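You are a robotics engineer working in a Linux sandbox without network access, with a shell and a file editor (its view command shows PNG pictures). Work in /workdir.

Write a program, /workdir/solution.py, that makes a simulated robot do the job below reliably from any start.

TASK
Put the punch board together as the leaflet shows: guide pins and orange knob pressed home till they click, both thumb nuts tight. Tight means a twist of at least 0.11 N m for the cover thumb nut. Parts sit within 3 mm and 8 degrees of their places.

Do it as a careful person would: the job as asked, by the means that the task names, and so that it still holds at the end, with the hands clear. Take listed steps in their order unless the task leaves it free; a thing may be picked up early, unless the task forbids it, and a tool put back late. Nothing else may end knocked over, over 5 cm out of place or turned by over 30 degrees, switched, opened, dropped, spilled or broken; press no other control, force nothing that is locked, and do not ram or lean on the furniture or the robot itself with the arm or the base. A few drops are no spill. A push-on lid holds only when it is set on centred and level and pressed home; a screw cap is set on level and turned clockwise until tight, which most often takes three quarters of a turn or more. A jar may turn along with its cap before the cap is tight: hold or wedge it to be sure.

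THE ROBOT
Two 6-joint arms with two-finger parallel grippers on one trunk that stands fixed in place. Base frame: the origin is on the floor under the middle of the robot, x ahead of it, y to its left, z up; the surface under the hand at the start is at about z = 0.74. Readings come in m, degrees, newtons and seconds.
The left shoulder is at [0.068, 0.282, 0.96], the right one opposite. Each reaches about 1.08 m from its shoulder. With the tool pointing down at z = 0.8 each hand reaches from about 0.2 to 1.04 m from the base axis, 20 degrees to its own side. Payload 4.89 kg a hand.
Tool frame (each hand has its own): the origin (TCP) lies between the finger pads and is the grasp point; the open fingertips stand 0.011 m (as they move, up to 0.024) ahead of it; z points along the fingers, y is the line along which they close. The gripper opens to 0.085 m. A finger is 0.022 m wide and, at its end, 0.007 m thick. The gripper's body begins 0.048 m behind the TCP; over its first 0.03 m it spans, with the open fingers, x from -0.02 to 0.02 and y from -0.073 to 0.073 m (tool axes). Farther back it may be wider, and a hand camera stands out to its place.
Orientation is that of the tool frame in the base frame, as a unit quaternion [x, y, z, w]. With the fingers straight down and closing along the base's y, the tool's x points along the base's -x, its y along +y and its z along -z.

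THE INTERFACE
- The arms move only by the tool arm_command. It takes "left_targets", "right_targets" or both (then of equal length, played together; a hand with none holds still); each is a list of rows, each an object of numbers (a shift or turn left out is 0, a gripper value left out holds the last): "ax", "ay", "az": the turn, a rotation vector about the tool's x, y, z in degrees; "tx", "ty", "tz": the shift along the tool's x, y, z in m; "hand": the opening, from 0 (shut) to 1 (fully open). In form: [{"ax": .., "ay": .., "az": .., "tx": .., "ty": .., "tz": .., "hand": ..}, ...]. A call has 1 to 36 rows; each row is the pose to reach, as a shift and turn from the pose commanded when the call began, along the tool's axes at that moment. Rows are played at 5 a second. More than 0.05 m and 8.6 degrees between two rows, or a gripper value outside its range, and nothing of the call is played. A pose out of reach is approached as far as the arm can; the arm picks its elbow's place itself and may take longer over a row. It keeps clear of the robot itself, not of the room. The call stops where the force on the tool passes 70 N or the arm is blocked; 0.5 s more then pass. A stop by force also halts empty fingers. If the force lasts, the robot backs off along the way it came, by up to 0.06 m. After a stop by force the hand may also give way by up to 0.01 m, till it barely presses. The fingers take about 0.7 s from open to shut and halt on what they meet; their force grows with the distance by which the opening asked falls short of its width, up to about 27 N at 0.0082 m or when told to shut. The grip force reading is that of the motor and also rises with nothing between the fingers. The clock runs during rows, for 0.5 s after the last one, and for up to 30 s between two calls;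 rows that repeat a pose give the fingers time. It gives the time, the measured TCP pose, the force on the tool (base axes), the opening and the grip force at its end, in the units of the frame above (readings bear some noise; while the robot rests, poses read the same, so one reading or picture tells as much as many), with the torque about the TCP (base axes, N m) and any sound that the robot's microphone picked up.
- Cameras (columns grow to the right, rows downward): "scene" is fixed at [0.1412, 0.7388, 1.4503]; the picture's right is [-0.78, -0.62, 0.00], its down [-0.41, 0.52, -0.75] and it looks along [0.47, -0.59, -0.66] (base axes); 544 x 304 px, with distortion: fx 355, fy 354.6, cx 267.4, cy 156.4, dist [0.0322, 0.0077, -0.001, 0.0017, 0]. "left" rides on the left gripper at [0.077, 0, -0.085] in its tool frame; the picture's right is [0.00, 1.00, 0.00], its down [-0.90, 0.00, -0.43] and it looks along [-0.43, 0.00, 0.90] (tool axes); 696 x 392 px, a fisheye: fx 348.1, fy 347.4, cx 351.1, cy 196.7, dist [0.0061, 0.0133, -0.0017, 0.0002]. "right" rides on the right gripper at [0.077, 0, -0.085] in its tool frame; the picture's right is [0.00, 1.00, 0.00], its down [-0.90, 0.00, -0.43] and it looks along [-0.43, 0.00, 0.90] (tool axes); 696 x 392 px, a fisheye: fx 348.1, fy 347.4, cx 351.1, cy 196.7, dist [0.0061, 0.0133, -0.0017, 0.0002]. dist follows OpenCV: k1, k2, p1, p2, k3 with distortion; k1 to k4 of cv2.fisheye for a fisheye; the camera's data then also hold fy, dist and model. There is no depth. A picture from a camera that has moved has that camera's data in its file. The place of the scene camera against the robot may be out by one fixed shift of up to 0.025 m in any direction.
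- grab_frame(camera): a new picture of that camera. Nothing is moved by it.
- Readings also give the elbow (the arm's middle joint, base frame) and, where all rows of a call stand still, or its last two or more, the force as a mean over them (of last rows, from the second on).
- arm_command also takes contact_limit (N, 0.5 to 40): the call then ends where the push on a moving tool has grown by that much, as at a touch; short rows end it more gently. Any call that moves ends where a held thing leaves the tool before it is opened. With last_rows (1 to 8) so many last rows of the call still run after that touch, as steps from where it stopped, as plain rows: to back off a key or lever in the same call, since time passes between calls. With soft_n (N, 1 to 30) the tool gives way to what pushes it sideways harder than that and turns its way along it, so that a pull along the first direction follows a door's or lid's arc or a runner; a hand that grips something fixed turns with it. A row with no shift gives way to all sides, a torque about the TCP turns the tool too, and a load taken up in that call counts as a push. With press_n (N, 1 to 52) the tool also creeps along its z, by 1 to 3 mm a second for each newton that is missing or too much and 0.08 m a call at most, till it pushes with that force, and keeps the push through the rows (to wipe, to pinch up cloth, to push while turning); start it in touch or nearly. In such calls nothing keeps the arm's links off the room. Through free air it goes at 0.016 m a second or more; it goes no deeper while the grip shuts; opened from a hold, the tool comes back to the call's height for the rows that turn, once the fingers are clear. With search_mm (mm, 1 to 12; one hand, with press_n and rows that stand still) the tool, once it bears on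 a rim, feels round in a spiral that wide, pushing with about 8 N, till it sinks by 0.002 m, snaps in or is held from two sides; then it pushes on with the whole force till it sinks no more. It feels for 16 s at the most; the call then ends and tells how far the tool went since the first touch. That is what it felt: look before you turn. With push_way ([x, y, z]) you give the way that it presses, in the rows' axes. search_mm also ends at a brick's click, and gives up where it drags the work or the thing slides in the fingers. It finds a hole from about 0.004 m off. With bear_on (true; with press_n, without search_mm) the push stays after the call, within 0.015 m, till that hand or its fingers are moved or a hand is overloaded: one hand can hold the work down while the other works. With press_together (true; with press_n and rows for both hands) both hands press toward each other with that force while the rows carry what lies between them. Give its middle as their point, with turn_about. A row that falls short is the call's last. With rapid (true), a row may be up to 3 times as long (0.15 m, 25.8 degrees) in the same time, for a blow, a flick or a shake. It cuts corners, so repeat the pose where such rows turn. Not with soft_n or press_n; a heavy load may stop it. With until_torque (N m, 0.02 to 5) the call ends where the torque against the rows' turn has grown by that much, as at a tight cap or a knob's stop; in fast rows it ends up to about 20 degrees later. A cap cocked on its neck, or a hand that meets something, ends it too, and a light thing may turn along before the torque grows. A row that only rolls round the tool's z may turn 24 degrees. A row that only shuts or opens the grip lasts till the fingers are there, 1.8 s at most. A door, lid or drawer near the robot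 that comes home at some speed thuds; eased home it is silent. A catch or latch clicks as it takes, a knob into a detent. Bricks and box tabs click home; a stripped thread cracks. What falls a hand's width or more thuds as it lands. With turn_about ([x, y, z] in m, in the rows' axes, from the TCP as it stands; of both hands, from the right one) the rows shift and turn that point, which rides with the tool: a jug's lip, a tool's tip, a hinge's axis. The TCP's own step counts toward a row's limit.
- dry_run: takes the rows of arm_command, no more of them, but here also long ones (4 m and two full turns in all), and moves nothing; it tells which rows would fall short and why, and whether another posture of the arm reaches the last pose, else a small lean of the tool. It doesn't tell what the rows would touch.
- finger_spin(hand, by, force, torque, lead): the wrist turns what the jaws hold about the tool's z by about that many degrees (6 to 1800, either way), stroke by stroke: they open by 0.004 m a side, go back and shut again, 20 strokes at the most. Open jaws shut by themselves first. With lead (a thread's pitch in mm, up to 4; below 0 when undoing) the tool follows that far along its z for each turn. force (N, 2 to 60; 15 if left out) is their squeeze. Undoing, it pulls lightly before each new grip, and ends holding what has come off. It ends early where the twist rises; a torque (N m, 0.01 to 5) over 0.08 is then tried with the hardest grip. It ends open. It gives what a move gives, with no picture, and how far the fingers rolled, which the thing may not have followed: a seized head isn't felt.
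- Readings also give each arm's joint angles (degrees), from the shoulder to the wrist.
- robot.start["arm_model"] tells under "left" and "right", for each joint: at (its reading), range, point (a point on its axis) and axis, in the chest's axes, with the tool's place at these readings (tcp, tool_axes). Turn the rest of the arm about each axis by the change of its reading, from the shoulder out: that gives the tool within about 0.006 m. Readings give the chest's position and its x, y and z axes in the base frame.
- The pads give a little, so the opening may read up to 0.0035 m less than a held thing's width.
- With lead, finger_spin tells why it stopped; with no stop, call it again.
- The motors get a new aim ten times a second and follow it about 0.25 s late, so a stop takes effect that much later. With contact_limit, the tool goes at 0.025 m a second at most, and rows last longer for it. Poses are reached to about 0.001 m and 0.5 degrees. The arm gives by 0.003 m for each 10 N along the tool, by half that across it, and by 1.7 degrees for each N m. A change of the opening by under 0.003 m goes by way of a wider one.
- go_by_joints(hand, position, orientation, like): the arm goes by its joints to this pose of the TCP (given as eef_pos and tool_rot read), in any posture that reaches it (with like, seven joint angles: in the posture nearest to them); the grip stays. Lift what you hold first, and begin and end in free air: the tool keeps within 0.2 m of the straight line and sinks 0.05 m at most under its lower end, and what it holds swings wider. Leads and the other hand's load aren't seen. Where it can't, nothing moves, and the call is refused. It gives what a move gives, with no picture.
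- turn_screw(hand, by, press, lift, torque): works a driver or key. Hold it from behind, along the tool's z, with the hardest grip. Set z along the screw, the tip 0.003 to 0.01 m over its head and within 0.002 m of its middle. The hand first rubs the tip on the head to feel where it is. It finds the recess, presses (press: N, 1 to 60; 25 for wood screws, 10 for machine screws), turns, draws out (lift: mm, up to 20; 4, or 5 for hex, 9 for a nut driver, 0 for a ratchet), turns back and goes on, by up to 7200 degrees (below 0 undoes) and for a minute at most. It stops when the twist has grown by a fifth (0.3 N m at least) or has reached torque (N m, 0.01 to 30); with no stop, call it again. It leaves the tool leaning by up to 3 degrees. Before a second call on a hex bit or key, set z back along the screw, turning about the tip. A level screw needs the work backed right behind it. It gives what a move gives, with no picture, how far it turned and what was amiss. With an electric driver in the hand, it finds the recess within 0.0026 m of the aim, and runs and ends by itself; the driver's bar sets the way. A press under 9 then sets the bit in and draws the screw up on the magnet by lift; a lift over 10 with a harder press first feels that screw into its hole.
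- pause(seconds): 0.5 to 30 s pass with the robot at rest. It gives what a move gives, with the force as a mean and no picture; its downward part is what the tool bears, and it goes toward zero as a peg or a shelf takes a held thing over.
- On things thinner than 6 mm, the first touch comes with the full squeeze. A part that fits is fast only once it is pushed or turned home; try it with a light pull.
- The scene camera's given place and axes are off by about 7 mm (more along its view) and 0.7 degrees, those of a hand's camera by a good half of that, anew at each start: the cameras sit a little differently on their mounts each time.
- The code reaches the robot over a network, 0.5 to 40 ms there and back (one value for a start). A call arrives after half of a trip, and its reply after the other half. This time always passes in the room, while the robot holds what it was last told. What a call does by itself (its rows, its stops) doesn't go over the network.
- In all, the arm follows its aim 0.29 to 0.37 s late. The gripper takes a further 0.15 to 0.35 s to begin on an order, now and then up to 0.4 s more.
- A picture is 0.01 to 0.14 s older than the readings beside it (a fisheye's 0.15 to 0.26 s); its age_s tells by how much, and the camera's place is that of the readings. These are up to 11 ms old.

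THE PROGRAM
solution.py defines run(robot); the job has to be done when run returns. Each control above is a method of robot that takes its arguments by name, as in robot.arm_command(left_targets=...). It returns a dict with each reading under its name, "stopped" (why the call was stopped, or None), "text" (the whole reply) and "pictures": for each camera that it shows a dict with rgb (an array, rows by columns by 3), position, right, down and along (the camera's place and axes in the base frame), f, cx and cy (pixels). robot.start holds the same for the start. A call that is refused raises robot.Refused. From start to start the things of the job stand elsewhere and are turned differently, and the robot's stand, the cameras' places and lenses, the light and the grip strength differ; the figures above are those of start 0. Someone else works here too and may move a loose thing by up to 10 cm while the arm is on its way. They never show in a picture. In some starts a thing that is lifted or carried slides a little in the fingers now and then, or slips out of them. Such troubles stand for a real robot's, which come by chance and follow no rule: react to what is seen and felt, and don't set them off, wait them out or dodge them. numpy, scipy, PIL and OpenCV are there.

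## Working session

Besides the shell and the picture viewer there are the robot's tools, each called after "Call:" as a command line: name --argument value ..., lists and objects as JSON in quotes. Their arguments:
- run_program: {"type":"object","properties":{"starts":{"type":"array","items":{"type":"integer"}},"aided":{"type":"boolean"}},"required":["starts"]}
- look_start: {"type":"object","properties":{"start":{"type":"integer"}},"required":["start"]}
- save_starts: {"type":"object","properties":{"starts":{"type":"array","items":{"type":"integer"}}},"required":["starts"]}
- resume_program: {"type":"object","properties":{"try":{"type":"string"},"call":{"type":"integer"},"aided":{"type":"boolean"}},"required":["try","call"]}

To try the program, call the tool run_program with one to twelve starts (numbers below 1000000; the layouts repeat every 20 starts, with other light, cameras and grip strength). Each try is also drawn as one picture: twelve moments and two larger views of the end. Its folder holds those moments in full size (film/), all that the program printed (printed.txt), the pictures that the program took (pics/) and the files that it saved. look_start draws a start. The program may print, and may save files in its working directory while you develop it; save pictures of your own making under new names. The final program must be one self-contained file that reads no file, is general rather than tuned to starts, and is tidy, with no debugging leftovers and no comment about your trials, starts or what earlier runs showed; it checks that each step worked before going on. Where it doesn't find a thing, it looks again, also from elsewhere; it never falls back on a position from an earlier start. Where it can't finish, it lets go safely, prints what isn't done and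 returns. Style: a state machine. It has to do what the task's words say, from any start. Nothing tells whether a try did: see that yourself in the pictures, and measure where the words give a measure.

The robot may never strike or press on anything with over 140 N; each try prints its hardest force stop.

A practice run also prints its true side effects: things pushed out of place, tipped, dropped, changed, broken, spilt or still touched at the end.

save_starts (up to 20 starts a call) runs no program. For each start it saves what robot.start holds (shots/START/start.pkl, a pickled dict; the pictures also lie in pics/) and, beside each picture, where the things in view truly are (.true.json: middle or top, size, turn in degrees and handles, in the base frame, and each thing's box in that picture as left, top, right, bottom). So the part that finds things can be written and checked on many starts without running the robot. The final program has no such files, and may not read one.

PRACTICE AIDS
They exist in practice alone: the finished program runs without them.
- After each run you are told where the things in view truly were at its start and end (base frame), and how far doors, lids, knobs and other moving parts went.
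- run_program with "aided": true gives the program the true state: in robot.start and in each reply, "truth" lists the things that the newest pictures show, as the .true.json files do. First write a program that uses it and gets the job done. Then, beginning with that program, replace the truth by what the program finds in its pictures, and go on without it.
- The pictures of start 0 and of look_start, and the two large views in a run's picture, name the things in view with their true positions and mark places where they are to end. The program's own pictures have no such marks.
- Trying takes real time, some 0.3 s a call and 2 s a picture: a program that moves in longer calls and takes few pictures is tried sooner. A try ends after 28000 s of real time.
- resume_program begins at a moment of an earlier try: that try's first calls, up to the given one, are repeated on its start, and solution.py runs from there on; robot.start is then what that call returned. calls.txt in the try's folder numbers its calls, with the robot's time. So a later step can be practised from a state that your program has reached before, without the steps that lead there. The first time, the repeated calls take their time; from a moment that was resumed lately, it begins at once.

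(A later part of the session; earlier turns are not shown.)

```bash
cd /workdir && ls && wc -l src/*.py && cat src/i_job.py
```

```text
build.py
dev
pics
runs
shots
solution.py
solution_019.py
src
src_v1
src_v2
src_v3
src_v4
src_v5
src_v6
start0
tmp
   282 src/a_geometry.py
   116 src/b_shapes.py
   124 src/c_fit.py
   102 src/c_relief.py
   141 src/d_arm.py
   210 src/e_parts.py
   124 src/f_cell.py
   196 src/g_find.py
   174 src/h_plan.py
   593 src/i_job.py
  2062 total
# ---------------------------------------------------------------- the job, as a state machine

TWIST = 0.15
PITCH = 0.8
PATIENCE = {"survey": 4, "search": 8, "locate": 24, "pick": 12, "carry": 24, "insert": 10, "push": 5,
            "shove": 6, "tighten": 12, "loosen": 2, "check": 10, "inspect": 8}


class Stuck(Exception):
    """The job can't go on."""


class Job(Planner):
    """Each state is a method that returns the next state."""

    def __init__(self, robot):
        super().__init__(robot)
        self.part, self.way, self.views = self.parts[0], None, []
        self.visits = Counter()
        self.spin = self.as_seen = self.last_seen = None
        self.troubles = []

    # -------- helpers

    def enter(self, state):
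        """Runs a state, unless it has come up too often for this part."""
        name = state.__name__
        self.visits[name] += 1
        if self.visits[name] > PATIENCE.get(name, 30):
            raise Stuck(f"'{name}' didn't lead on")
        self.follow_hosts()
        return state()

    @property
    def clicked(self):
        return self.part.snaps and any(arm.clicked for arm in self.arms)

    def over_seat(self, height):
        """The tool pose that holds the part so far above its seat."""
        return self.seat_of(self.part) @ shift(*self.part.aside, height) @ self.spin @ inv(self.part.in_hand)

    def height(self):
        """How far the held part is above its seat."""
        return self.part.arm.tool[2, 3] - self.over_seat(0)[2, 3]

    def shortfall(self):
        """How much deeper the held part must go to be in its guide."""
        return self.height() - max(self.part.proud, self.part.slack / 2, self.way.slack) - 1.8

    def sink(self, force):
        """Lowers the held part till it touches with that force, or may be let go."""
        self.part.arm.feel(self.over_seat(min(self.way.slack or -3, self.height())), 1, force)

    def after_insert(self):
        """The state that follows once the part has gone as deep as it will."""
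        if self.shortfall() > 0.7 and not self.clicked:
            return self.withdraw
        if self.part.snaps:
            return self.snap
        return {Nut: self.tighten, Cover: self.draw_near}.get(type(self.part), self.release)

    def see_hold(self, view, guess):
        """Where the held part seems to be in the hand, and how well the view shows it there."""
        spreads = (0.01, 0.3, 0.01, 0.01, 0.01, 0.01) if self.part.round else (1.5, 0.3, 2, 0.5, 5, 0.5)
        pose, score = fit(self.part.shape, view.tool @ guess, [view], spreads, NEAR,
                          self.around(self.part, view.tool[:3, 3]), view.tool @ shift(z=15))
        return inv(view.tool) @ pose, score

    def follow_slide(self, view):
        """Takes account of how the held part has slid in the fingers, and tells whether the view shows that.

        One view can't tell a round part's tilt; a round part is therefore left to the sense of touch.
        """
        part, down = self.part, unit(-view.tool[2, :3] * (1, 0, 1))

        def likeliest(*slides):
            sights = [(*self.see_hold(view, shift(*by * down) @ about((0, 0, 15), nudge((x, 0, 0, 0, tilt, 0)))
                                      @ self.as_seen), abs(by) < 1.2 and not tilt) for by, x, tilt in product(*slides)]
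            return max(sights, key=lambda sight: sight[1] + 0.07 * sight[2])[:2]

        if part.round:
            seen, score = likeliest(np.arange(-8, 6 + part.shape.radius / 4, 0.5), [0], [0])
        else:
            seen, score = likeliest((0, 3, 6, 10), [0], (0, 12, -12))
            if score < 0.55:
                seen, score = likeliest(range(-6, 28, 4), range(-8, 9, 4), range(-24, 25, 12))
        moved = apply(seen, part.shape.middle) - apply(self.as_seen, part.shape.middle)
        slid = score > 0.33 and (np.linalg.norm(moved) > 1.2 or gap(seen, self.as_seen)[1] > 1 + 35 / part.shape.radius)
        log('slide', slid, moved, turn_of(seen @ inv(self.as_seen)), score, 'w', part.arm.width, 'expect', apply(view.tool @ part.in_hand, part.shape.middle), devtruth(part, view.tool))  #DEV
        if slid:
            part.in_hand, self.as_seen = seen @ inv(self.as_seen) @ part.in_hand, seen
        part.pose = view.tool @ part.in_hand
        return part.round or score > 0.42

    def centre(self):
        """Brings the held part back over the middle of its seat, so that it neither binds nor leans."""
        self.follow_base([self.part.arm.view()])
        self.part.arm.feel(self.over_seat(self.height() + 0.3), 0.5, 3)

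    def set_upright(self):
        """Rights the punch by its knob, and draws it back first, since it sags forward when it is let go."""
        part = self.part
        self.follow_base([part.arm.view()])
        for back in (1.5, 0):
            part.aside = (0, back)
            part.arm.feel(self.over_seat(max(self.height(), 1.2)), 0.5, 6)
            log('   upright', part.aside, (inv(self.seat_of(part)) @ part.arm.tool @ part.in_hand), part.arm.force)  #DEV

    def let_go(self):
        arm = self.part.arm
        if arm.holding:
            self.part.pose = arm.tool @ self.part.in_hand
        self.held, arm.holding, self.part.top = None, False, self.part.pose[:3, 2]
        arm.grip(max(self.way.width, arm.width) + 8)

    @staticmethod
    def rise(arm):
        """Takes the hand up and away from the work."""
        arm.move(arm.drawn_in(shift(z=16) @ arm.aim), step=5, rest=0)
        arm.move(arm.drawn_in(shift(z=65) @ arm.aim), step=20, rest=0)

    def on_seat(self, part, views):
        """The part's pose on or near its seat, and how well the views show it there."""
        seat = self.seat_of(part)
        tilt = min(4, part.shape.radius / 7)
        guesses = [seat @ shift(x, y, z) @ turn(x=lean) for z in {0, part.proud / 2, part.proud} for lean in (0, 4)
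                   for x, y in ((0, 0), (1.5, 0), (-1.5, 0), (0, 1.5), (0, -1.5))]
        guesses += [part.turned(seat, by) for by in part.doubles if not part.round]
        return best_fit(part.shape, guesses, views, (1.5, 1.5, 2, tilt, tilt, 2), NEAR, self.around(part, seat[:3, 3]))

    def off_seat(self, part, pose):
        """How far the part's middle is beside and above its place, and by how much the part is turned."""
        seat = self.seat_of(part)
        x, y, z = apply(pose, part.shape.middle) - apply(seat, part.shape.middle)
        turned = angle(pose[:3, 2], seat[:3, 2]) if part.round else gap(pose, seat)[1]
        return np.hypot(x, y), z, turned

    def sits(self, part, pose, height):
        beside, above, turned = self.off_seat(part, pose)
        return beside < 2.8 + height / 4 and above < height + 2.5 and turned < 7

    def check_host(self, host):
        """Measures a part that others go on, since the work on them may have shifted it or lifted it off its seat."""
        pose, score = self.on_seat(host, self.views)
        host.done = score > 0.6 and self.sits(host, pose, 0)
        guesses = (pose, self.seat_of(host))
        host.pose = best_fit(host.shape, guesses, self.views, LEVEL, NEAR, self.around(host, host.middle))[0]
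        log('   host', host.name, inv(self.base.pose) @ host.pose, host.done, score, devtruth(host, host.pose))  #DEV

    # -------- states: finding

    def survey(self):
        """Looks at the whole table."""
        self.views = self.sweep((0, 100, -70, 40)[self.visits["survey"] - 1])
        if self.base.pose is None:
            return self.tune_cameras
        return self.take_stock if self.follow_base(self.views) else self.survey

    def tune_cameras(self):
        """Calibrates both hand cameras on the base."""
        guesses = self.guess_base(self.views)
        if not guesses:
            return self.survey
        self.base.pose = guesses[0]
        self.find_leaflet(self.views)
        for arm in reversed(self.arms):
            own = [view for view in self.views if view.side == arm.side]
            for stance in ((300, 0, -12), (250, 0, 0, 22), (240, -70), (270, -130),
                           (250, 0, 20), (250, 0, 0, -22), (270, 70), (240, 130)):
                own += self.look(arm, apply(self.base.pose, (0, 15, 10)), *stance)
            showing = [view for view in own if Trace(view, self.base.shape, self.base.pose).share > 0.5]
            pose, mount, score = calibrate(self.base.shape, self.base.pose, showing, arm.mount)
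            log(arm.side, len(showing), pose, mount, score)  #DEV
            if score < 0.55:
                self.base.pose = None
                return self.survey
            self.base.pose, arm.mount = pose, mount
            for view in own:
                view.correct(mount)
            self.views = [view for view in self.views if view.side != arm.side] + own
        self.find_leaflet(self.views)
        return self.take_stock

    def take_stock(self):
        """Finds the boards and the loose parts."""
        self.find_boards(self.views)
        self.find_parts([part for part in self.parts if not part.done], self.views)
        missing = any(thing.pose is None for thing in (self.part, *self.boards))
        return self.survey if missing else self.locate

    def search(self):
        """Looks round the place where the part was last seen."""
        part, centre, yaw = self.part, shift(*self.last_seen[:2], TABLE), 50 * self.visits["search"]
        arm = self.nearer_arm(self.last_seen)
        part.pose, self.views = None, self.look(arm, centre[:3, 3], 220, 0)
        for way in range(yaw, yaw + 360, 72):
            self.views += self.look(arm, apply(centre @ turn(z=way), (85, 0, 0)), 220, 0)
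        if np.linalg.norm(self.last_seen - self.base.middle) < 200:
            self.follow_base(self.views)
        self.find_parts([part], self.views, self.last_seen[:2] - 200, self.last_seen[:2] + 200, 0.7)
        if part.pose is not None:
            return self.locate
        by_seat = np.linalg.norm((self.last_seen - self.seat_of(part)[:3, 3])[:2]) < 20
        return self.check if by_seat and self.visits["search"] % 2 else self.survey

    def locate(self):
        """Measures the part's pose from near by, and from more sides if it is small or doesn't lie flat."""
        part, views = self.part, []
        if part.pose is None:
            return self.survey
        self.last_seen = part.middle
        if part.top is None:        # if it doesn't stand, it has toppled off its board
            part.top = unit(min((part.middle - board.middle for board in self.boards), key=np.linalg.norm))
        for yaw in ((0, 80), (40, -50), (-80, 15))[(self.visits["locate"] - 1) % 3]:
            views += self.mask_known(self.look_over(part.middle, 175 + 0.6 * part.shape.radius, yaw), part)
            pose, score, flat = self.measure(part, views)
            if score < 0.3 or flat and score > 0.55 and not isinstance(part, Spring):
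                break
        if self.visits["survey"] < 2 and any(self.has_moved(board, views) for board in self.boards):
            return self.survey
        if score < GLIMPSED:
            part.not_at.append(part.middle)
            return self.search
        part.pose = part.faced(pose, views)
        log('located', part.pose, part.middle, flat, devtruth(part, part.pose))  #DEV
        return self.check if self.sits(part, part.pose, part.proud) and self.visits["check"] < 4 else self.pick

    # -------- states: moving a part

    def pick(self):
        """Plans the grasp, makes sure that the part is still there, and brings the open fingers round it."""
        part, way = self.part, self.plan_to_seat(self.part)
        self.spin = way.arm and inv(self.seat_of(part)) @ way.target
        if way.cost > (11 if isinstance(part, (Pin, Spring, Stylus)) else 6):
            staged = self.plan_to_table(part)
            if staged.cost + 3 + 5 * self.visits["lay_down"] < way.cost:
                way, self.spin = staged, None
        if not way.arm:
            return self.shove
        self.way, part.arm, arm, tool = way, way.arm, way.arm, way.source @ way.hold
        self.tried.append(tool)
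        log('plan', self.spin is not None, way.cost, arm.side, 'hold', way.hold, 'pick', tool, 'put', way.target @ way.hold, way.opening, way.slack)  #DEV

        up = unit(tool[2, :3] * (1, 0, 1))
        clear = apply(part.pose, part.shape.skin)[:, 2].max() + 8 - apply(tool, (0, 0, 24))[2]
        self.travel(arm, arm.drawn_in(shift(z=45) @ tool @ shift(*up * clear)), way.opening)
        arm.move(arm.drawn_in(tool @ shift(*up * clear)), step=12, rest=2)
        views = [arm.view()]
        pose, score = fit(part.shape, part.pose, views, (1, 1, 0.3, 1, 1, 2), NEAR, self.around(part, part.middle))
        log('hover', pose, score, gap(pose, part.pose)[0])  #DEV
        if score + max(0, part.likeness(pose, views)) < 0.28 or gap(pose, part.pose)[0] > 2:
            self.rise(arm)
            return self.locate
        if arm.feel(tool, 3) and gap(tool, arm.tool)[0] > 2.5:
            self.rise(arm)
            return self.survey if self.visits["pick"] % 3 == 0 else self.locate
        if isinstance(part, Pin) and abs(part.pose[2, 2]) < 0.5:
            arm.feel(tool @ shift(*up * -3), 0.7, 2)
        log('down', inv(tool) @ arm.tool, arm.force)  #DEV
        return self.grasp

    def shove(self):
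        """Pushes a part into the open with the shut fingers, if they can't get round it where it lies."""
        arm, start, end = self.plan_to_shove(self.part)
        if not arm:
            return self.locate
        log('shove', arm.side, start, end)  #DEV
        self.tried.append(start)
        self.travel(arm, arm.drawn_in(shift(z=60) @ start), 0)
        if not arm.feel(shift(z=12) @ start, 5) and not arm.feel(start, 1, 2):
            arm.feel(end, 2, 3)
            self.last_seen = self.part.middle + (arm.tool - start)[:3, 3]
        log('shoved', arm.tool, arm.force)  #DEV
        self.rise(arm)
        return self.search

    def grasp(self):
        """Shuts the fingers, checks the width of what they hold, and lifts it."""
        part, way, arm = self.part, self.way, self.way.arm
        arm.grip(way.width - 11)
        log('gripped', arm.width, arm.force)  #DEV
        if abs(arm.width - way.width + 0.5) > min(3, 1.5 + way.width / 20):
            part.not_at += [part.middle] * int(arm.width < arm.opening + 2.5)
            arm.grip(way.opening)
            self.rise(arm)
            return self.locate
        x, _, z = (inv(arm.tool) @ way.source)[:3, 3]
        part.in_hand = placed(inv(way.hold), (x, inv(way.hold)[1, 3], z))
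        self.held, arm.holding = part, True
        self.as_seen = part.in_hand if part.round else self.see_hold(arm.view(), part.in_hand)[0]
< truncated 67 characters >1)) * 13), 3, 12):
            self.let_go()
            self.rise(arm)
            return self.locate
        return self.lay_down if self.spin is None else self.carry

    def lay_down(self):
        """Sets the part down where it can be taken anew."""
        part, arm = self.part, self.part.arm
        self.convey(arm, shift(z=16) @ self.way.target @ inv(part.in_hand))
        self.follow_slide(arm.view())
        tool = self.way.target @ inv(part.in_hand)
        if not arm.feel(shift(z=7) @ tool, 5):
            arm.feel(shift(z=-24) @ tool, 1, 2)
        log('laid', (arm.tool - tool)[:3, 3], arm.force)  #DEV
        self.let_go()
        self.rise(arm)
        if self.troubles:
            return self.finish
        return self.inspect if self.visits["withdraw"] >= 3 else self.locate

    def carry(self):
        """Brings the part over its seat, and looks whether the part and the base are still where they were."""
        part, arm = self.part, self.part.arm
        self.convey(arm, self.over_seat(max(part.stroke + 12, TABLE + 40 - self.seat_of(part)[2, 3])))
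        view = arm.view()
        if not self.follow_slide(view):
            part.in_hand = shift(*-20 * arm.tool[2, :3]) @ part.in_hand
            return self.put_aside
        if not self.follow_base([view]) and not self.follow_base(self.look_over(self.base.middle, 320, 0, arm)):
            return self.put_aside
        tool, nut = self.over_seat(self.way.slack), isinstance(part, Nut)
        if not arm.reaches(tool, -25 if nut else -3):
            return self.put_aside
        astray = gap(arm.tool, arm.drawn_in(placed(tool, (*tool[:2, 3], arm.tool[2, 3]))))[0] > 8
        return self.carry if astray else self.insert

    def put_aside(self):
        """Chooses a place on the table for a part that can't go on its seat as it is held."""
        part, arm = self.part, self.part.arm
        spot, back = shift(*self.free_spot(part)), inv(part.in_hand)
        options = [(10 * rank + min(99, self.strain(arm, target @ back, 30)), target)
                   for rank, rest in enumerate(part.rests + part.fallen) for yaw in range(0, 360, 30)
                   for target in part.equals(spot @ turn(z=yaw) @ part.resting(rest))]
        self.way = self.way._replace(target=min(options, key=lambda option: option[0])[1])
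        return self.lay_down

    def insert(self):
        """Lowers the part by touch. If it touches sooner than it can meet its guide, it has slid in the fingers."""
        part, arm, slack = self.part, self.part.arm, self.way.slack
        if not arm.feel(self.over_seat(part.stroke + 6), 5):
            if not arm.feel(self.over_seat(max(part.stroke - 5, slack)), 1):
                arm.feel(self.over_seat(slack or -3), 1.5)
        log('home', self.height(), (arm.tool - self.over_seat(0))[:2, 3], arm.force)  #DEV
        if self.shortfall() > 0:
            self.follow_slide(arm.view())
            self.sink(6)
            log('again', self.height(), (arm.tool - self.over_seat(0))[:2, 3], arm.force)  #DEV
        if part.round and self.height() > part.stroke + 2.5:
            part.in_hand = self.as_seen = shift(*(part.stroke - self.height()) * arm.tool[2, :3]) @ part.in_hand
        if self.shortfall() > 0:
            return self.dab if isinstance(part, Knob) else self.feel_round
        return self.after_insert()

    def feel_round(self):
        """Feels in a spiral for the way in, if the part has caught on a rim."""
        part, arm = self.part, self.part.arm
        arm.press(9 if part.snaps else 7, search_mm=4 + 2 * (self.visits["insert"] % 3 == 2))
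        if part.wobbly:
            self.centre()
            self.sink(4)
        elif self.height() > self.way.slack:
            arm.feel(shift(z=-4) @ arm.aim, 1)
        log('searched', self.height(), (arm.tool - self.over_seat(0))[:2, 3], arm.force)  #DEV
        return self.after_insert()

    def dab(self):
        """Dabs the knob down round the inside of the hole till it slips over the stem; a spiral would cock it."""
        part, between = self.part, self.part.aside
        for way in (0, 45, -45, 100, -100, 180):
            if self.shortfall() > 0:
                part.aside = part.hole + 1.9 * turn(z=heading(part.stem - part.hole) + way)[:2, 0]
                part.arm.move(shift(z=1.5) @ part.arm.aim, step=1)
                part.arm.feel(self.over_seat(self.height()), 0.4, 2.5)
                self.sink(4)
                log('dab', self.height(), way, (part.arm.tool - self.over_seat(0))[:2, 3], part.arm.force)  #DEV
        part.aside = between
        return self.after_insert()

    def withdraw(self):
        """Lifts a part that didn't go in, to try again; every third time with a new hold."""
        part, arm = self.part, self.part.arm
        arm.move(arm.drawn_in(shift(z=part.stroke + 8 - self.height()) @ arm.aim), step=4)
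        return self.carry if self.visits["withdraw"] % 3 else self.put_aside

    def draw_near(self):
        """Draws the base a little nearer by the cover, if no hand could stand upright over a stud."""
        arm = self.part.arm
        tools = [self.seat_of(nut) @ shift(z=75) @ DOWN for nut in self.parts if isinstance(nut, Nut)]
        pull = max((min(((other.drawn_in(tool) - tool)[:3, 3] for other in self.arms), key=np.linalg.norm)
                    for tool in tools), key=np.linalg.norm)
        if pull.any():
            pull = unit(pull) * min(np.linalg.norm(pull) + 4, 38)
            log('pull', pull)  #DEV
            arm.feel(shift(*pull + 2 * unit(pull)) @ arm.aim, 2, 20)
            self.move_base(shift(*pull) @ self.base.pose)
            self.centre()
        return self.settle

    def settle(self):
        """Slides the cover forward against the studs, since the punch's stem hangs forward of its hole."""
        self.part.arm.feel(shift(*-1.9 * self.base.pose[:3, 1]) @ self.over_seat(self.height()), 0.5, 8)
        return self.release

    def release(self):
        self.let_go()
        self.rise(self.part.arm)
        return self.check

    # -------- states: making a part fast

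    def snap(self):
        """Presses the held part home, with no more force than the fingers' hold bears."""
        part, arm = self.part, self.part.arm
        for force in (12, 15):
            if not self.clicked:
                arm.press(force)
                log('snap', self.height(), (arm.tool - self.over_seat(0))[:2, 3], arm.force, arm.clicked)  #DEV
        if self.clicked and isinstance(part, Knob):
            self.set_upright()
        if not self.clicked and self.visits["snap"] % 2:
            self.follow_slide(arm.view())
            if self.height() > 2:
                return self.withdraw
        return self.release

    def come_down(self, tool, opening, leans):
        """Brings a hand from above to just short of a pose at the part, or of one that is as good."""
        arm, tool = self.plan_from_above(self.part, tool, opening, leans)
        if not arm:
            raise Stuck("no hand has room there")
        self.part.arm = arm
        self.travel(arm, arm.drawn_in(shift(z=60) @ tool), opening)
        arm.feel(shift(z=6) @ tool, 5)
        return arm, tool

    def push(self):
        """Presses with a shut finger on top of a part that hasn't clicked yet."""
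        part = self.part
        top = shift(*apply(part.pose, (0, 0, part.shape.skin[:, 2].max())))
        arm, tool = self.come_down(top @ DOWN @ shift(0, 3.5 * isinstance(part, Pin), -fingertips(0)), 0, (0, -8, -18))
        arm.feel(shift(z=-8) @ tool, 1, 3)
        log('touch', (arm.tool - tool)[:3, 3], arm.tool[:3, 3])  #DEV
        for force in (16, 24, 32, 40):
            if not self.clicked:
                arm.press(force)
        part.fast = True
        self.rise(arm)
        return self.check

    def straighten(self):
        """Takes hold of the knob again, if pressing it home has left the punch under it cocked."""
        part, width = self.part, self.part.grips[0].width
        middle, lean = apply(part.pose, (0, 0, part.floor + 2 + fingertips(width))), swing(UP, part.pose[:3, 2])
        arm, tool = self.come_down(shift(*middle) @ DOWN, width + 14, (0,))
        arm.feel(about(middle, lean) @ tool, 2)
        arm.grip(width - 11)
        self.spin = np.eye(4)
        part.in_hand = inv(arm.tool) @ placed(lean @ self.seat_of(part), part.pose[:3, 3])
        self.set_upright()
        return self.release

    def tighten(self):
        """Spins the nut down its stud till it bears the twist."""
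        part, arm = self.part, self.part.arm
        self.held, arm.holding, part.pose = None, False, self.seat_of(part)
        reply = arm.note(self.robot.finger_spin(hand=arm.side, by=1080, force=15, torque=TWIST, lead=PITCH))
        log('spin', self.height(), (arm.tool - self.over_seat(0))[:2, 3], reply['stopped'], reply.get('fingers rolled'), reply.get('strokes'))  #DEV
        part.fast = "torque asked for" in str(reply["stopped"])
        if not part.fast and self.visits["tighten"] % 4:
            x, y, z = apply(part.pose, (0, 0, fingertips(22) + 4))
            upright = swing(arm.tool[:3, 2], -UP) @ arm.tool
            arm.feel(placed(upright, (x, y, max(z, arm.tool[2, 3]))), 2)
            return self.tighten
        self.rise(arm)
        return self.check

    def loosen(self):
        """Turns a nut back that hasn't run down its stud, so that it can start afresh."""
        middle = shift(*self.seat_of(self.part)[:2, 3], self.part.pose[2, 3] + fingertips(22) + 4)
        arm, tool = self.come_down(middle @ DOWN, 32, (0,))
        arm.feel(tool, 2)
        arm.note(self.robot.finger_spin(hand=arm.side, by=-180, force=30, lead=-PITCH))
        return self.tighten

    # -------- states: checking and ending

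    def check(self):
        """Looks whether the part sits on its seat, if need be from other sides too.

        A part that went home without its click is taken out again; if its ends look alike, it was upside down.
        """
        part, views = self.part, []
        part.pose = self.seat_of(part)
        self.last_seen = part.middle
        for yaw in ((0, 80), (-70, 40))[(self.visits["check"] - 1) % 2]:
            views += self.look_over((part.middle + apply(self.base.pose, (0, 40, 30))) / 2, 200, yaw, part.arm)
            self.follow_base(views)
            pose, score = self.on_seat(part, views)
            log('   seat', part.name, inv(self.base.pose) @ pose, score, np.array(self.off_seat(part, pose)), part.fast, devtruth(part, pose))  #DEV
            if score > (0.35 if part.fast else 0.46) and self.sits(part, part.faced(pose, views), part.proud):
                part.pose = pose
                break
        else:
            part.fast = False
            if not self.clicked:
                return self.search
        if part.proud and not self.clicked:
            if not (part.fast and self.sits(part, pose, 0)):
                return self.push if part.snaps else self.loosen
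            if part.snaps:
                part.fast, part.top = False, -UP
                part.pose = part.faced(pose, views)
                return self.pick
        if isinstance(part, Knob) and self.visits["straighten"] < 3:
            if self.off_seat(part, part.pose)[0] > 2.1 + 0.25 * self.visits["straighten"]:
                return self.straighten
        part.done, self.views = True, views
        return self.next_part

    def next_part(self):
        """Turns to the first part that isn't in its place. The knob must meet both the hole and the stem."""
        self.visits, last = Counter(inspect=self.visits["inspect"]), self.part
        if last.host:
            self.check_host(last.host)
        if all(part.done for part in self.parts):
            return self.inspect
        self.part = part = next(part for part in self.parts if not part.done)
        self.tried = self.tried if part is last else []
        for arm in self.arms:
            arm.clicked = False
        if isinstance(part, Knob):
            ends = [apply(self.on_seat(other, self.views)[0], other.knob_at) for other in self.parts if other.knob_at]
            part.stem, part.hole = apply(inv(self.seat_of(part)), ends)[:, :2]
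            part.aside = (part.stem + part.hole) / 2
            log('   stem, hole', *apply(inv(self.seat_of(part)), ends))  #DEV
        return self.locate

    def recover(self):
        """The part has slipped out of the hand. If it has toppled, then most likely the way it was going."""
        part, going = self.part, unit((self.way.target - self.way.source)[:3, 3] * (1, 1, 0))
        part.pose = part.arm.tool @ part.in_hand
        part.top = part.pose[:3, 2] + part.pose[2, 2] * going
        self.held, part.arm.holding, self.last_seen = None, False, part.middle
        self.rise(part.arm)
        return self.check if self.off_seat(part, part.pose)[0] < 6 else self.search

    def inspect(self):
        """Looks whether what has been built is still in its place, as far as it shows."""
        middle = apply(self.base.pose, (0, 50, 30))
        self.views = [view for yaw in (-45, 45) for view in self.look_over(middle, 270, yaw)]
        self.follow_base(self.views)
        for part in self.parts:
            if part.done and isinstance(part, (Fence, Cover, Stylus)):
                pose, score = self.on_seat(part, self.views)
                part.done = score > 0.3 and self.off_seat(part, pose)[0] < 4
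                log('   final', part.name, score, np.array(self.off_seat(part, pose)))  #DEV
        return self.finish if all(part.done for part in self.parts) else self.next_part

    def give_up(self):
        """Sets down what the hand still holds; if that goes wrong too, opens the hand where it is."""
        if self.held and len(self.troubles) == 1:
            return self.put_aside
        if self.held:
            self.let_go()
        return self.finish if len(self.troubles) < 3 else None

    def finish(self):
        """Takes the hands clear."""
        for arm in self.arms:
            self.travel(arm, arm.home, 85)


def run(robot):
    robot = devwrap(robot)  #DEV
    cv2.setNumThreads(1)
    job = Job(robot)
    state = job.survey
    state = devresume(job, state)  #DEV
    while state:
        devstate(job, state)  #DEV
        try:
            state = job.enter(state)
        except Dropped:
            print(f"The {job.part.name} slipped out of the hand.")
            state = job.recover
        except Exception as trouble:        # stuck, refused or unforeseen: the hands must still let go safely
            import traceback; log(traceback.format_exc())  #DEV
            job.troubles.append(f"{job.part.name}: {trouble}")
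            state = job.give_up
    devsave(job)  #DEV
    missing = [part.name for part in job.parts if not part.done]
    print(f"Not done: {', '.join(missing)} ({job.troubles[0]})." if missing else "The punch board is put together.")
```

```bash
cd /workdir && cat src/d_arm.py src/e_parts.py
```

```text
# ---------------------------------------------------------------- an arm

FULL_STRETCH = 812.0
POSE_SCATTER = np.diag(np.square([0.45, 0.45, 0.45, 0.12, 0.12, 0.12]))


class Dropped(Exception):
    """What the hand held has slipped out of it."""


class Arm:
    """One arm with its gripper and its camera."""

    def __init__(self, robot, side):
        self.robot, self.side = robot, side
        self.sign = 1 if side == "left" else -1
        self.shoulder = 1000 * (np.array(robot.start["arm_model"][side]["point"][0]) + robot.start["chest position"])
        self.home = shift(430, 480 * self.sign, 980) @ DOWN
        self.mount = np.zeros(10)
        self.holding = self.clicked = False
        self.note(robot.start)
        self.opening = self.width

    def note(self, reply):
        self.tool = shift(*np.array(reply[self.side + "_eef_pos"]) * 1000)
        self.tool[:3, :3] = Rotation.from_quat(reply[self.side + "_tool_rot"]).as_matrix()
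        self.aim, self.doubt = self.tool, 4 * POSE_SCATTER
        self.width = 1000 * reply[self.side + "_width"]
        self.force = np.array(reply.get(self.side + "_mean force", reply[self.side + "_force"]))
        devnote(self, reply)  #DEV
        return self.listen(reply)

    def listen(self, reply):
        self.clicked |= bool(re.search("heard:.*(snap|click)", reply.get("text", "")))
        return reply

    def posture(self, tool):
        """How far the arm must stretch for a pose, its pan, its wrist's roll and its wrist's joints."""
        wrist = apply(tool, [0, 0, -242])
        out = wrist - self.shoulder
        pan = heading(out) + self.sign * np.degrees(np.arcsin(134 / max(134, np.hypot(*out[:2]))))
        across = turn(z=pan)[:3, 1]
        ahead = unit(np.cross(tool[:3, 2], across))
        inner = wrist - 100 * ahead
        outer = inner + self.sign * 134 * across
        roll = np.degrees(np.arctan2(-ahead @ tool[:3, 1], -ahead @ tool[:3, 0]))
        return np.linalg.norm(outer - self.shoulder), pan, roll, np.array([inner, outer])

    def reaches(self, tool, spare=0.0):
        stretch, _, roll, joints = self.posture(tool)
        ahead = np.hypot(*(joints[1] - self.shoulder)[:2])
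        return stretch < FULL_STRETCH - spare and ahead > 190 and abs(roll) < 168 and joints[0, 2] > TABLE + 85

    def drawn_in(self, tool):
        """The pose, shifted towards the shoulder as far as it is out of reach."""
        beyond = max(0.0, self.posture(tool)[0] - FULL_STRETCH + 3)
        return shift(*1.1 * beyond * unit((self.shoulder - tool[:3, 3])[:2])) @ tool

    def lean_and_yaw(self, tool):
        """A pose's turn as a lean and a yaw, counted so that the wrist never has to pass its stop."""
        lean = swing(-UP, tool[:3, 2])
        _, pan, roll, _ = self.posture(tool)
        yaw = heading(-(inv(lean) @ tool)[:3, 0])
        return np.r_[turn_of(lean)[:2], pan + roll + wrap(yaw - pan - roll)]

    def path(self, goals, step):
        """Poses about step mm apart on straight lines through the goals; long steps ease in and out."""
        poses = [self.aim]
        for goal in goals:
            a, b = (np.r_[pose[:3, 3], self.lean_and_yaw(pose)] for pose in (poses[-1], goal))
            count = int(max(np.linalg.norm((b - a)[:3]) / step, np.linalg.norm((b - a)[3:]) / 7)) + 1
            strides = np.r_[0.4, np.ones(count - 1), 0.5, 0.2] if step > 16 else np.ones(count)
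            between = a + np.outer(np.cumsum(strides) / strides.sum(), b - a)
            poses += [shift(*v[:3]) @ turn(v[3], v[4]) @ turn(z=v[5]) @ DOWN for v in between]
        return poses[1:]

    def follow(self, start, end, doubt):
        """Rows count from the commanded pose, which the readings show only roughly: this keeps track of it."""
        back = inv(end) @ start
        carry = np.kron(np.eye(2), back[:3, :3])
        carry[:3, 3:] = np.radians(np.cross(back[:3, 3], back[:3, :3].T).T)
        doubt = carry @ doubt @ carry.T + 0.02 * POSE_SCATTER
        miss = inv(end) @ self.tool
        miss = np.r_[miss[:3, 3], turn_of(miss)]
        weight = np.linalg.inv(doubt + POSE_SCATTER)
        if miss @ weight @ miss < 60:
            self.aim, self.doubt = end @ nudge(doubt @ weight @ miss), doubt - doubt @ weight @ doubt
        else: log('   aim lost', miss)  #DEV

    def play(self, poses, width=None, **options):
        self.opening = self.opening if width is None else float(np.clip(width, 0, 85))
        for chunk in np.array_split(poses, (len(poses) + 35) // 36):
            aim, doubt, before, rows = self.aim, self.doubt, self.width, []
            for step in inv(aim) @ chunk:
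                row = dict(zip(("tx", "ty", "tz", "ax", "ay", "az"), np.r_[step[:3, 3] / 1000, turn_of(step)].tolist()))
                rows.append(row if width is None else dict(row, hand=self.opening / 85))
            reply = self.note(self.robot.arm_command(**{self.side + "_targets": rows}, **options))
            slipped = self.width < before - 2 and "left the tool" in reply["text"]
            if self.holding and (slipped or self.width < self.opening + 2.5):
                raise Dropped
            if reply["stopped"]:
                break
            if "press_n" not in options:
                self.follow(aim, chunk[-1], doubt)
        return reply

    def move(self, *goals, step=42, rest=1, width=None, **options):
        """Goes through the goals in straight lines, step mm a row, and rests for some rows."""
        poses = self.path(goals, step) or [self.aim]
        return self.play(poses + poses[-1:] * rest, width, **options)

    def grip(self, width):
        return self.move(rest=2, width=width)

    def feel(self, goal, step, force=4):
        """Goes slowly towards the goal. Tells whether a touch stopped it."""
        return bool(self.move(goal, step=step, contact_limit=force)["stopped"])

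    def press(self, force, **options):
        """Presses straight down and eases off again."""
        self.move(rest=10, press_n=force, push_way=(-self.tool[2, :3]).tolist(), **options)
        log('   pressed', force, self.tool[:3, 3], self.force, self.clicked)  #DEV
        for _ in range(4):
            if self.force[2] > 2:
                self.move(shift(z=0.35 * self.force[2] + 0.6) @ self.aim, step=4, rest=2)

    def view(self):
        view = View(self.listen(self.robot.grab_frame(camera=self.side))["pictures"][self.side], self.tool @ CAMERA)
        view.side, view.tool = self.side, self.tool
        view.correct(self.mount)
        view.mask(hand_shape(round(self.width), False), self.tool, 5 if self.mount.any() else 35)
        devview(self, view)  #DEV
        return view


def viewpoint(target, distance, yaw, pitch=0.0, roll=0.0):
    """The tool pose that shows the target a little above the middle of the picture, clear of the fingers."""
    tool = turn(z=yaw) @ turn(y=-pitch) @ turn(x=roll) @ DOWN
    return placed(tool, target - apply(tool @ CAMERA @ turn(x=8), [0, 0, distance]))


# ---------------------------------------------------------------- the parts

PIN_STANDS = [(-45, -70, 8.8, 18, 3.8), (-95, -70, 8.8, 18, 3.8)]
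STYLUS_STAND = (95, 85, 11.8, 28, 7.2)
PUNCH_REST = (box(-94.7, -56.3, -65.7, -42), 24.7)

GREY = ((-0.12, -0.25, -3), (0.15, 0.2, 2))
CREAM = ((-0.12, -0.05, -0.7), (0.18, 0.35, 2))
BRASS = ((-0.1, 0.18, -3), (0.33, 1.2, 2))
ORANGE = ((0.15, 0.45, -3), (0.7, 1.6, 2))
BROWN = ((0.12, 0.05, -3), (0.9, 0.7, 0))

UPRIGHT, ON_FRONT, ON_BACK, UPSIDE_DOWN = np.eye(4), turn(x=90), turn(x=-90), turn(x=180)

Grip = namedtuple("Grip", "frame height width")     # the fingers close along the frame's x; its z is the height's
ALONG_Y, BY_THE_ENDS = turn(z=90), turn(y=90)


def tint(shape, pose, views):
    """A shape's colour against the table's: the logs of red / green, of green / blue and of the brightness."""
    inside = apply(pose, np.vstack([k * c + (1 - k) * c.mean(0) for c in shape.corners for k in (0.35, 0.7)]))
    colours = [np.zeros(3)]
    for view in views:
        pixels = view.project(inside)
        colours.append(np.log((sample(view.rgb, pixels[None])[0][view.shows(pixels)] + 8) / (view.grey + 8)))
    red, green, blue = np.vstack(colours).mean(0)
    return np.array([red - green, green - blue, green])


class Thing:
    """Something on the table. Its pose is None as long as it hasn't been found."""

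    def __init__(self, name, shape):
        self.name, self.shape, self.pose = name, shape, None
        self.done = False

    @property
    def middle(self):
        return apply(self.pose, self.shape.middle)


class Part(Thing):
    """A part of the punch board. Its seat is its place on the base, or on the part that is its host."""

    rests = (UPRIGHT,)      # how it lies as a rule
    fallen = ()             # how else it can lie
    doubles = ()            # turns after which it looks much the same
    tints = GREY            # the least and the most that its tint can be
    grips = ()              # where it can be held
    floor = 1.5             # the fingertips must stay above this height of the part
    slack = 0.0             # it may be let go so far above its seat
    stroke = 0.0            # it meets what guides it so far above its seat
    proud = 0.0             # it stands so far above its seat till it is pressed or turned home
    headroom = 11.0         # it is carried so far above all else, to clear it even if it slides in the fingers
    wobbly = False          # what guides it gives way
    knob_at = None          # where it meets the knob
    twin_ends = False       # its top and its foot look alike
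    round = snaps = False

    def __init__(self, name, seat, host=None):
        super().__init__(name, self.shape)
        self.seat, self.host = seat, host
        self.arm = self.in_hand = None
        self.top = None     # the direction in which its top should point, by what has happened to it
        self.fast, self.not_at, self.aside = False, [], (0, 0)

    @property
    def leaning(self):
        """All the ways in which it can lie when it leans on something."""
        return [turn(x=tilt) @ turn(z=spin) for tilt in range(20, 180, 24)
                for spin in np.arange(0, 1 if self.round else 350, 28 / np.sin(np.radians(tilt)))]

    def resting(self, rest):
        """The part's pose when it lies that way on level ground, with its middle over the origin."""
        return shift(*-apply(rest, self.shape.middle)[:2], -apply(rest, self.shape.skin)[:, 2].min()) @ rest

    def doubts(self, pose):
        """How often the part has been looked for there in vain."""
        return sum(np.linalg.norm(apply(pose, self.shape.middle) - place) < 8 for place in self.not_at)

    def turned(self, pose, by):
        return pose @ about(self.shape.middle, by)

    def faced(self, pose, views):
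        """Of the poses that have the same outline as this one, the likeliest."""
        return self.turned(pose, UPSIDE_DOWN) if self.twin_ends and pose[:3, 2] @ (self.top + 0.3 * UP) < 0 else pose

    def likeness(self, pose, views):
        """What its surface, as the views show it, adds to the belief in the part or takes from it."""
        return 0.0

    def equals(self, pose):
        """All the poses that come to the same as this one."""
        return [pose @ turn(z=heading(pose[2, :2]) + yaw) for yaw in range(0, 360, 15)] if self.round else [pose]


class Die(Part):
    shape, floor, stroke = die_shape(), 6.8, 5.4
    fallen = (UPSIDE_DOWN, ON_BACK, turn(y=90), turn(y=-90))
    grips = (Grip(shift(0, 11, 9.9) @ ALONG_Y, 9.8, 26), Grip(shift(0, 9, 7.4), 14.8, 48))


class Pin(Part):
    shape, floor, slack, stroke = pin_shape(), 17, 3, 9.7
    proud, snaps = 6.3, True
    round = twin_ends = True
    rests = (ON_FRONT, UPRIGHT)
    grips = (Grip(shift(z=23.75) @ ALONG_Y, 23.5, 6), Grip(shift(z=7.75) @ ALONG_Y, 11.5, 6),
             Grip(shift(z=18.75) @ BY_THE_ENDS, 6, 37.5))

    def likeness(self, pose, views):
        gleams = [self.gleam(pose, view) for view in views if 55 < angle(view.eye - pose[:3, 3], pose[:3, 2]) < 125]
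        return 0.4 * np.mean(gleams or [0.2]) - 0.16 if abs(pose[2, 2]) < 0.98 else 0.0

    @staticmethod
    def gleam(pose, view):
        """The share of the pin's length along which its axis is lighter than both its sides, and not beyond it."""
        axis = apply(pose, np.outer(np.r_[-13:-3, 4:34, 41:51], UP))
        across = unit(np.cross(pose[:3, 2], view.eye - pose[:3, 3]))
        pixels = view.project(axis + np.outer((-2.7, 2.7, -0.6, 0.6), across)[:, None])
        light = np.log(sample(view.rgb, pixels).mean(-1) + 8)
        ridge = np.clip(10 * (light[2:].min(0) - light[:2].max(0)), 0, 1) * view.shows(pixels).all(0)
        return max(0, ridge[10:40].mean() - max(ridge[:10].mean(), ridge[40:].mean()))


class Spring(Part):
    shape, slack, stroke = spring_shape(), 12, 28
    round = twin_ends = wobbly = True
    rests = (UPRIGHT, ON_FRONT)
    grips = (Grip(shift(z=7) @ ALONG_Y, 13, 11.6), Grip(shift(z=7) @ BY_THE_ENDS, 11, 13.8))


class Punch(Part):
    shape, floor, stroke, wobbly = punch_shape(), 14, 14, True
    rests, knob_at = (turn(x=-36.3), UPRIGHT), (0, -14.9, 35.5)
    fallen = (turn(x=-163), ON_FRONT, ON_BACK, turn(y=65), turn(y=-65))
    grips = (Grip(shift(0, -1, 24.05), 9.9, 44), Grip(shift(0, -8.4, 24.05) @ ALONG_Y, 9.9, 38.8))


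class Fence(Part):
    shape, stroke = fence_shape(), 54
    fallen = (ON_FRONT, ON_BACK, turn(y=90), turn(y=-90), UPSIDE_DOWN)
    doubles = (turn(z=180), shift(x=10) @ turn(z=180))
    grips = (Grip(shift(5, 0, 4.85) @ ALONG_Y, 9.7, 25.6),)
    numerals = ()

    def faced(self, pose, views):
        return max((pose, self.turned(pose, UPSIDE_DOWN)), key=lambda way: sum(self.ink(way, view) for view in views))

    def ink(self, pose, view):
        """Above 0 if the view shows the scale's numerals, below 0 if it should show them and doesn't."""
        pixels = view.project(apply(pose, np.add(self.numerals, [[(x, 0, 0)] for x in (0, -4.7, 4.7)])))
        if angle(view.eye - pose[:3, 3], pose[:3, 2]) > 70 or not view.shows(pixels).all():
            return 0.0
        light = np.log(sample(view.rgb, pixels).mean(-1) + 8)
        return np.clip(np.median(light[1:].mean(0) - light[0]), 0, 0.2) - 0.05


class InchFence(Fence):
    tints, numerals = CREAM, [(x, 6.4, 9.7) for x in (-2.3, 22.7)]


class CentimetreFence(Fence):
    tints, numerals = ORANGE, [(x, -6.5, 9.7) for x in (-8.2, 1.6, 11.4, 21.2)]


class Cover(Part):
    shape, floor, stroke, headroom, knob_at = cover_shape(), 12, 44, 25, (0, -4.9, 33.3)
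    fallen, doubles = (UPSIDE_DOWN, ON_FRONT, ON_BACK), (turn(z=180),)
    grips = (Grip(shift(z=23.5) @ ALONG_Y, 19, 51.8),)


class Nut(Part):
    shape, tints, floor, stroke, proud, round = nut_shape(), BRASS, 2.5, 10.3, 6.3, True
    rests, doubles = (UPRIGHT, ON_FRONT), (UPSIDE_DOWN,)
    grips = (Grip(shift(z=8) @ ALONG_Y, 10, 22),)


class Knob(Part):
    shape, tints, floor, stroke, proud = knob_shape(), ORANGE, 13, 10, 3
    round = snaps = wobbly = True
    rests, doubles = (UPRIGHT, ON_FRONT), (UPSIDE_DOWN,)
    grips = (Grip(shift(z=10.7) @ ALONG_Y, 21.4, 30),)
    stem = hole = None      # where the punch's stem and the cover's hole are, counted from its seat

    def likeness(self, pose, views):
        return 0.1 * (tint(self.shape, pose, views)[0] > 0.27)


class Stylus(Part):
    shape, tints, floor, slack, stroke, round = stylus_shape(), BROWN, 48, 20, 22, True
    rests = (ON_FRONT, UPRIGHT)
    grips = (Grip(shift(z=51) @ ALONG_Y, 42, 12),)


def leaflet_parts():
    """The parts in the leaflet's order."""
    die = Die("die block", shift(0, 44, 4.6))
    return [die,
            Pin("left guide pin", shift(-13, 11, 5.2), die), Pin("right guide pin", shift(13, 11, 5.2), die),
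            Spring("left spring", shift(-13, 11, 14.9), die), Spring("right spring", shift(13, 11, 14.9), die),
            Punch("notch punch", shift(0, 11, 9.8), die),
            InchFence("inch fence", shift(-78.5, 55, 10) @ turn(z=180)),
            CentimetreFence("centimetre fence", shift(78.5, 55, 10)),
            Cover("head cover", shift(0, 45, 20)),
            Nut("left thumb nut", shift(-50, 55, 53.7)), Nut("right thumb nut", shift(50, 55, 53.7)),
            Knob("orange knob", shift(0, 40.1, 43.6)),
            Stylus("stylus", shift(112, 83, 10))]
```

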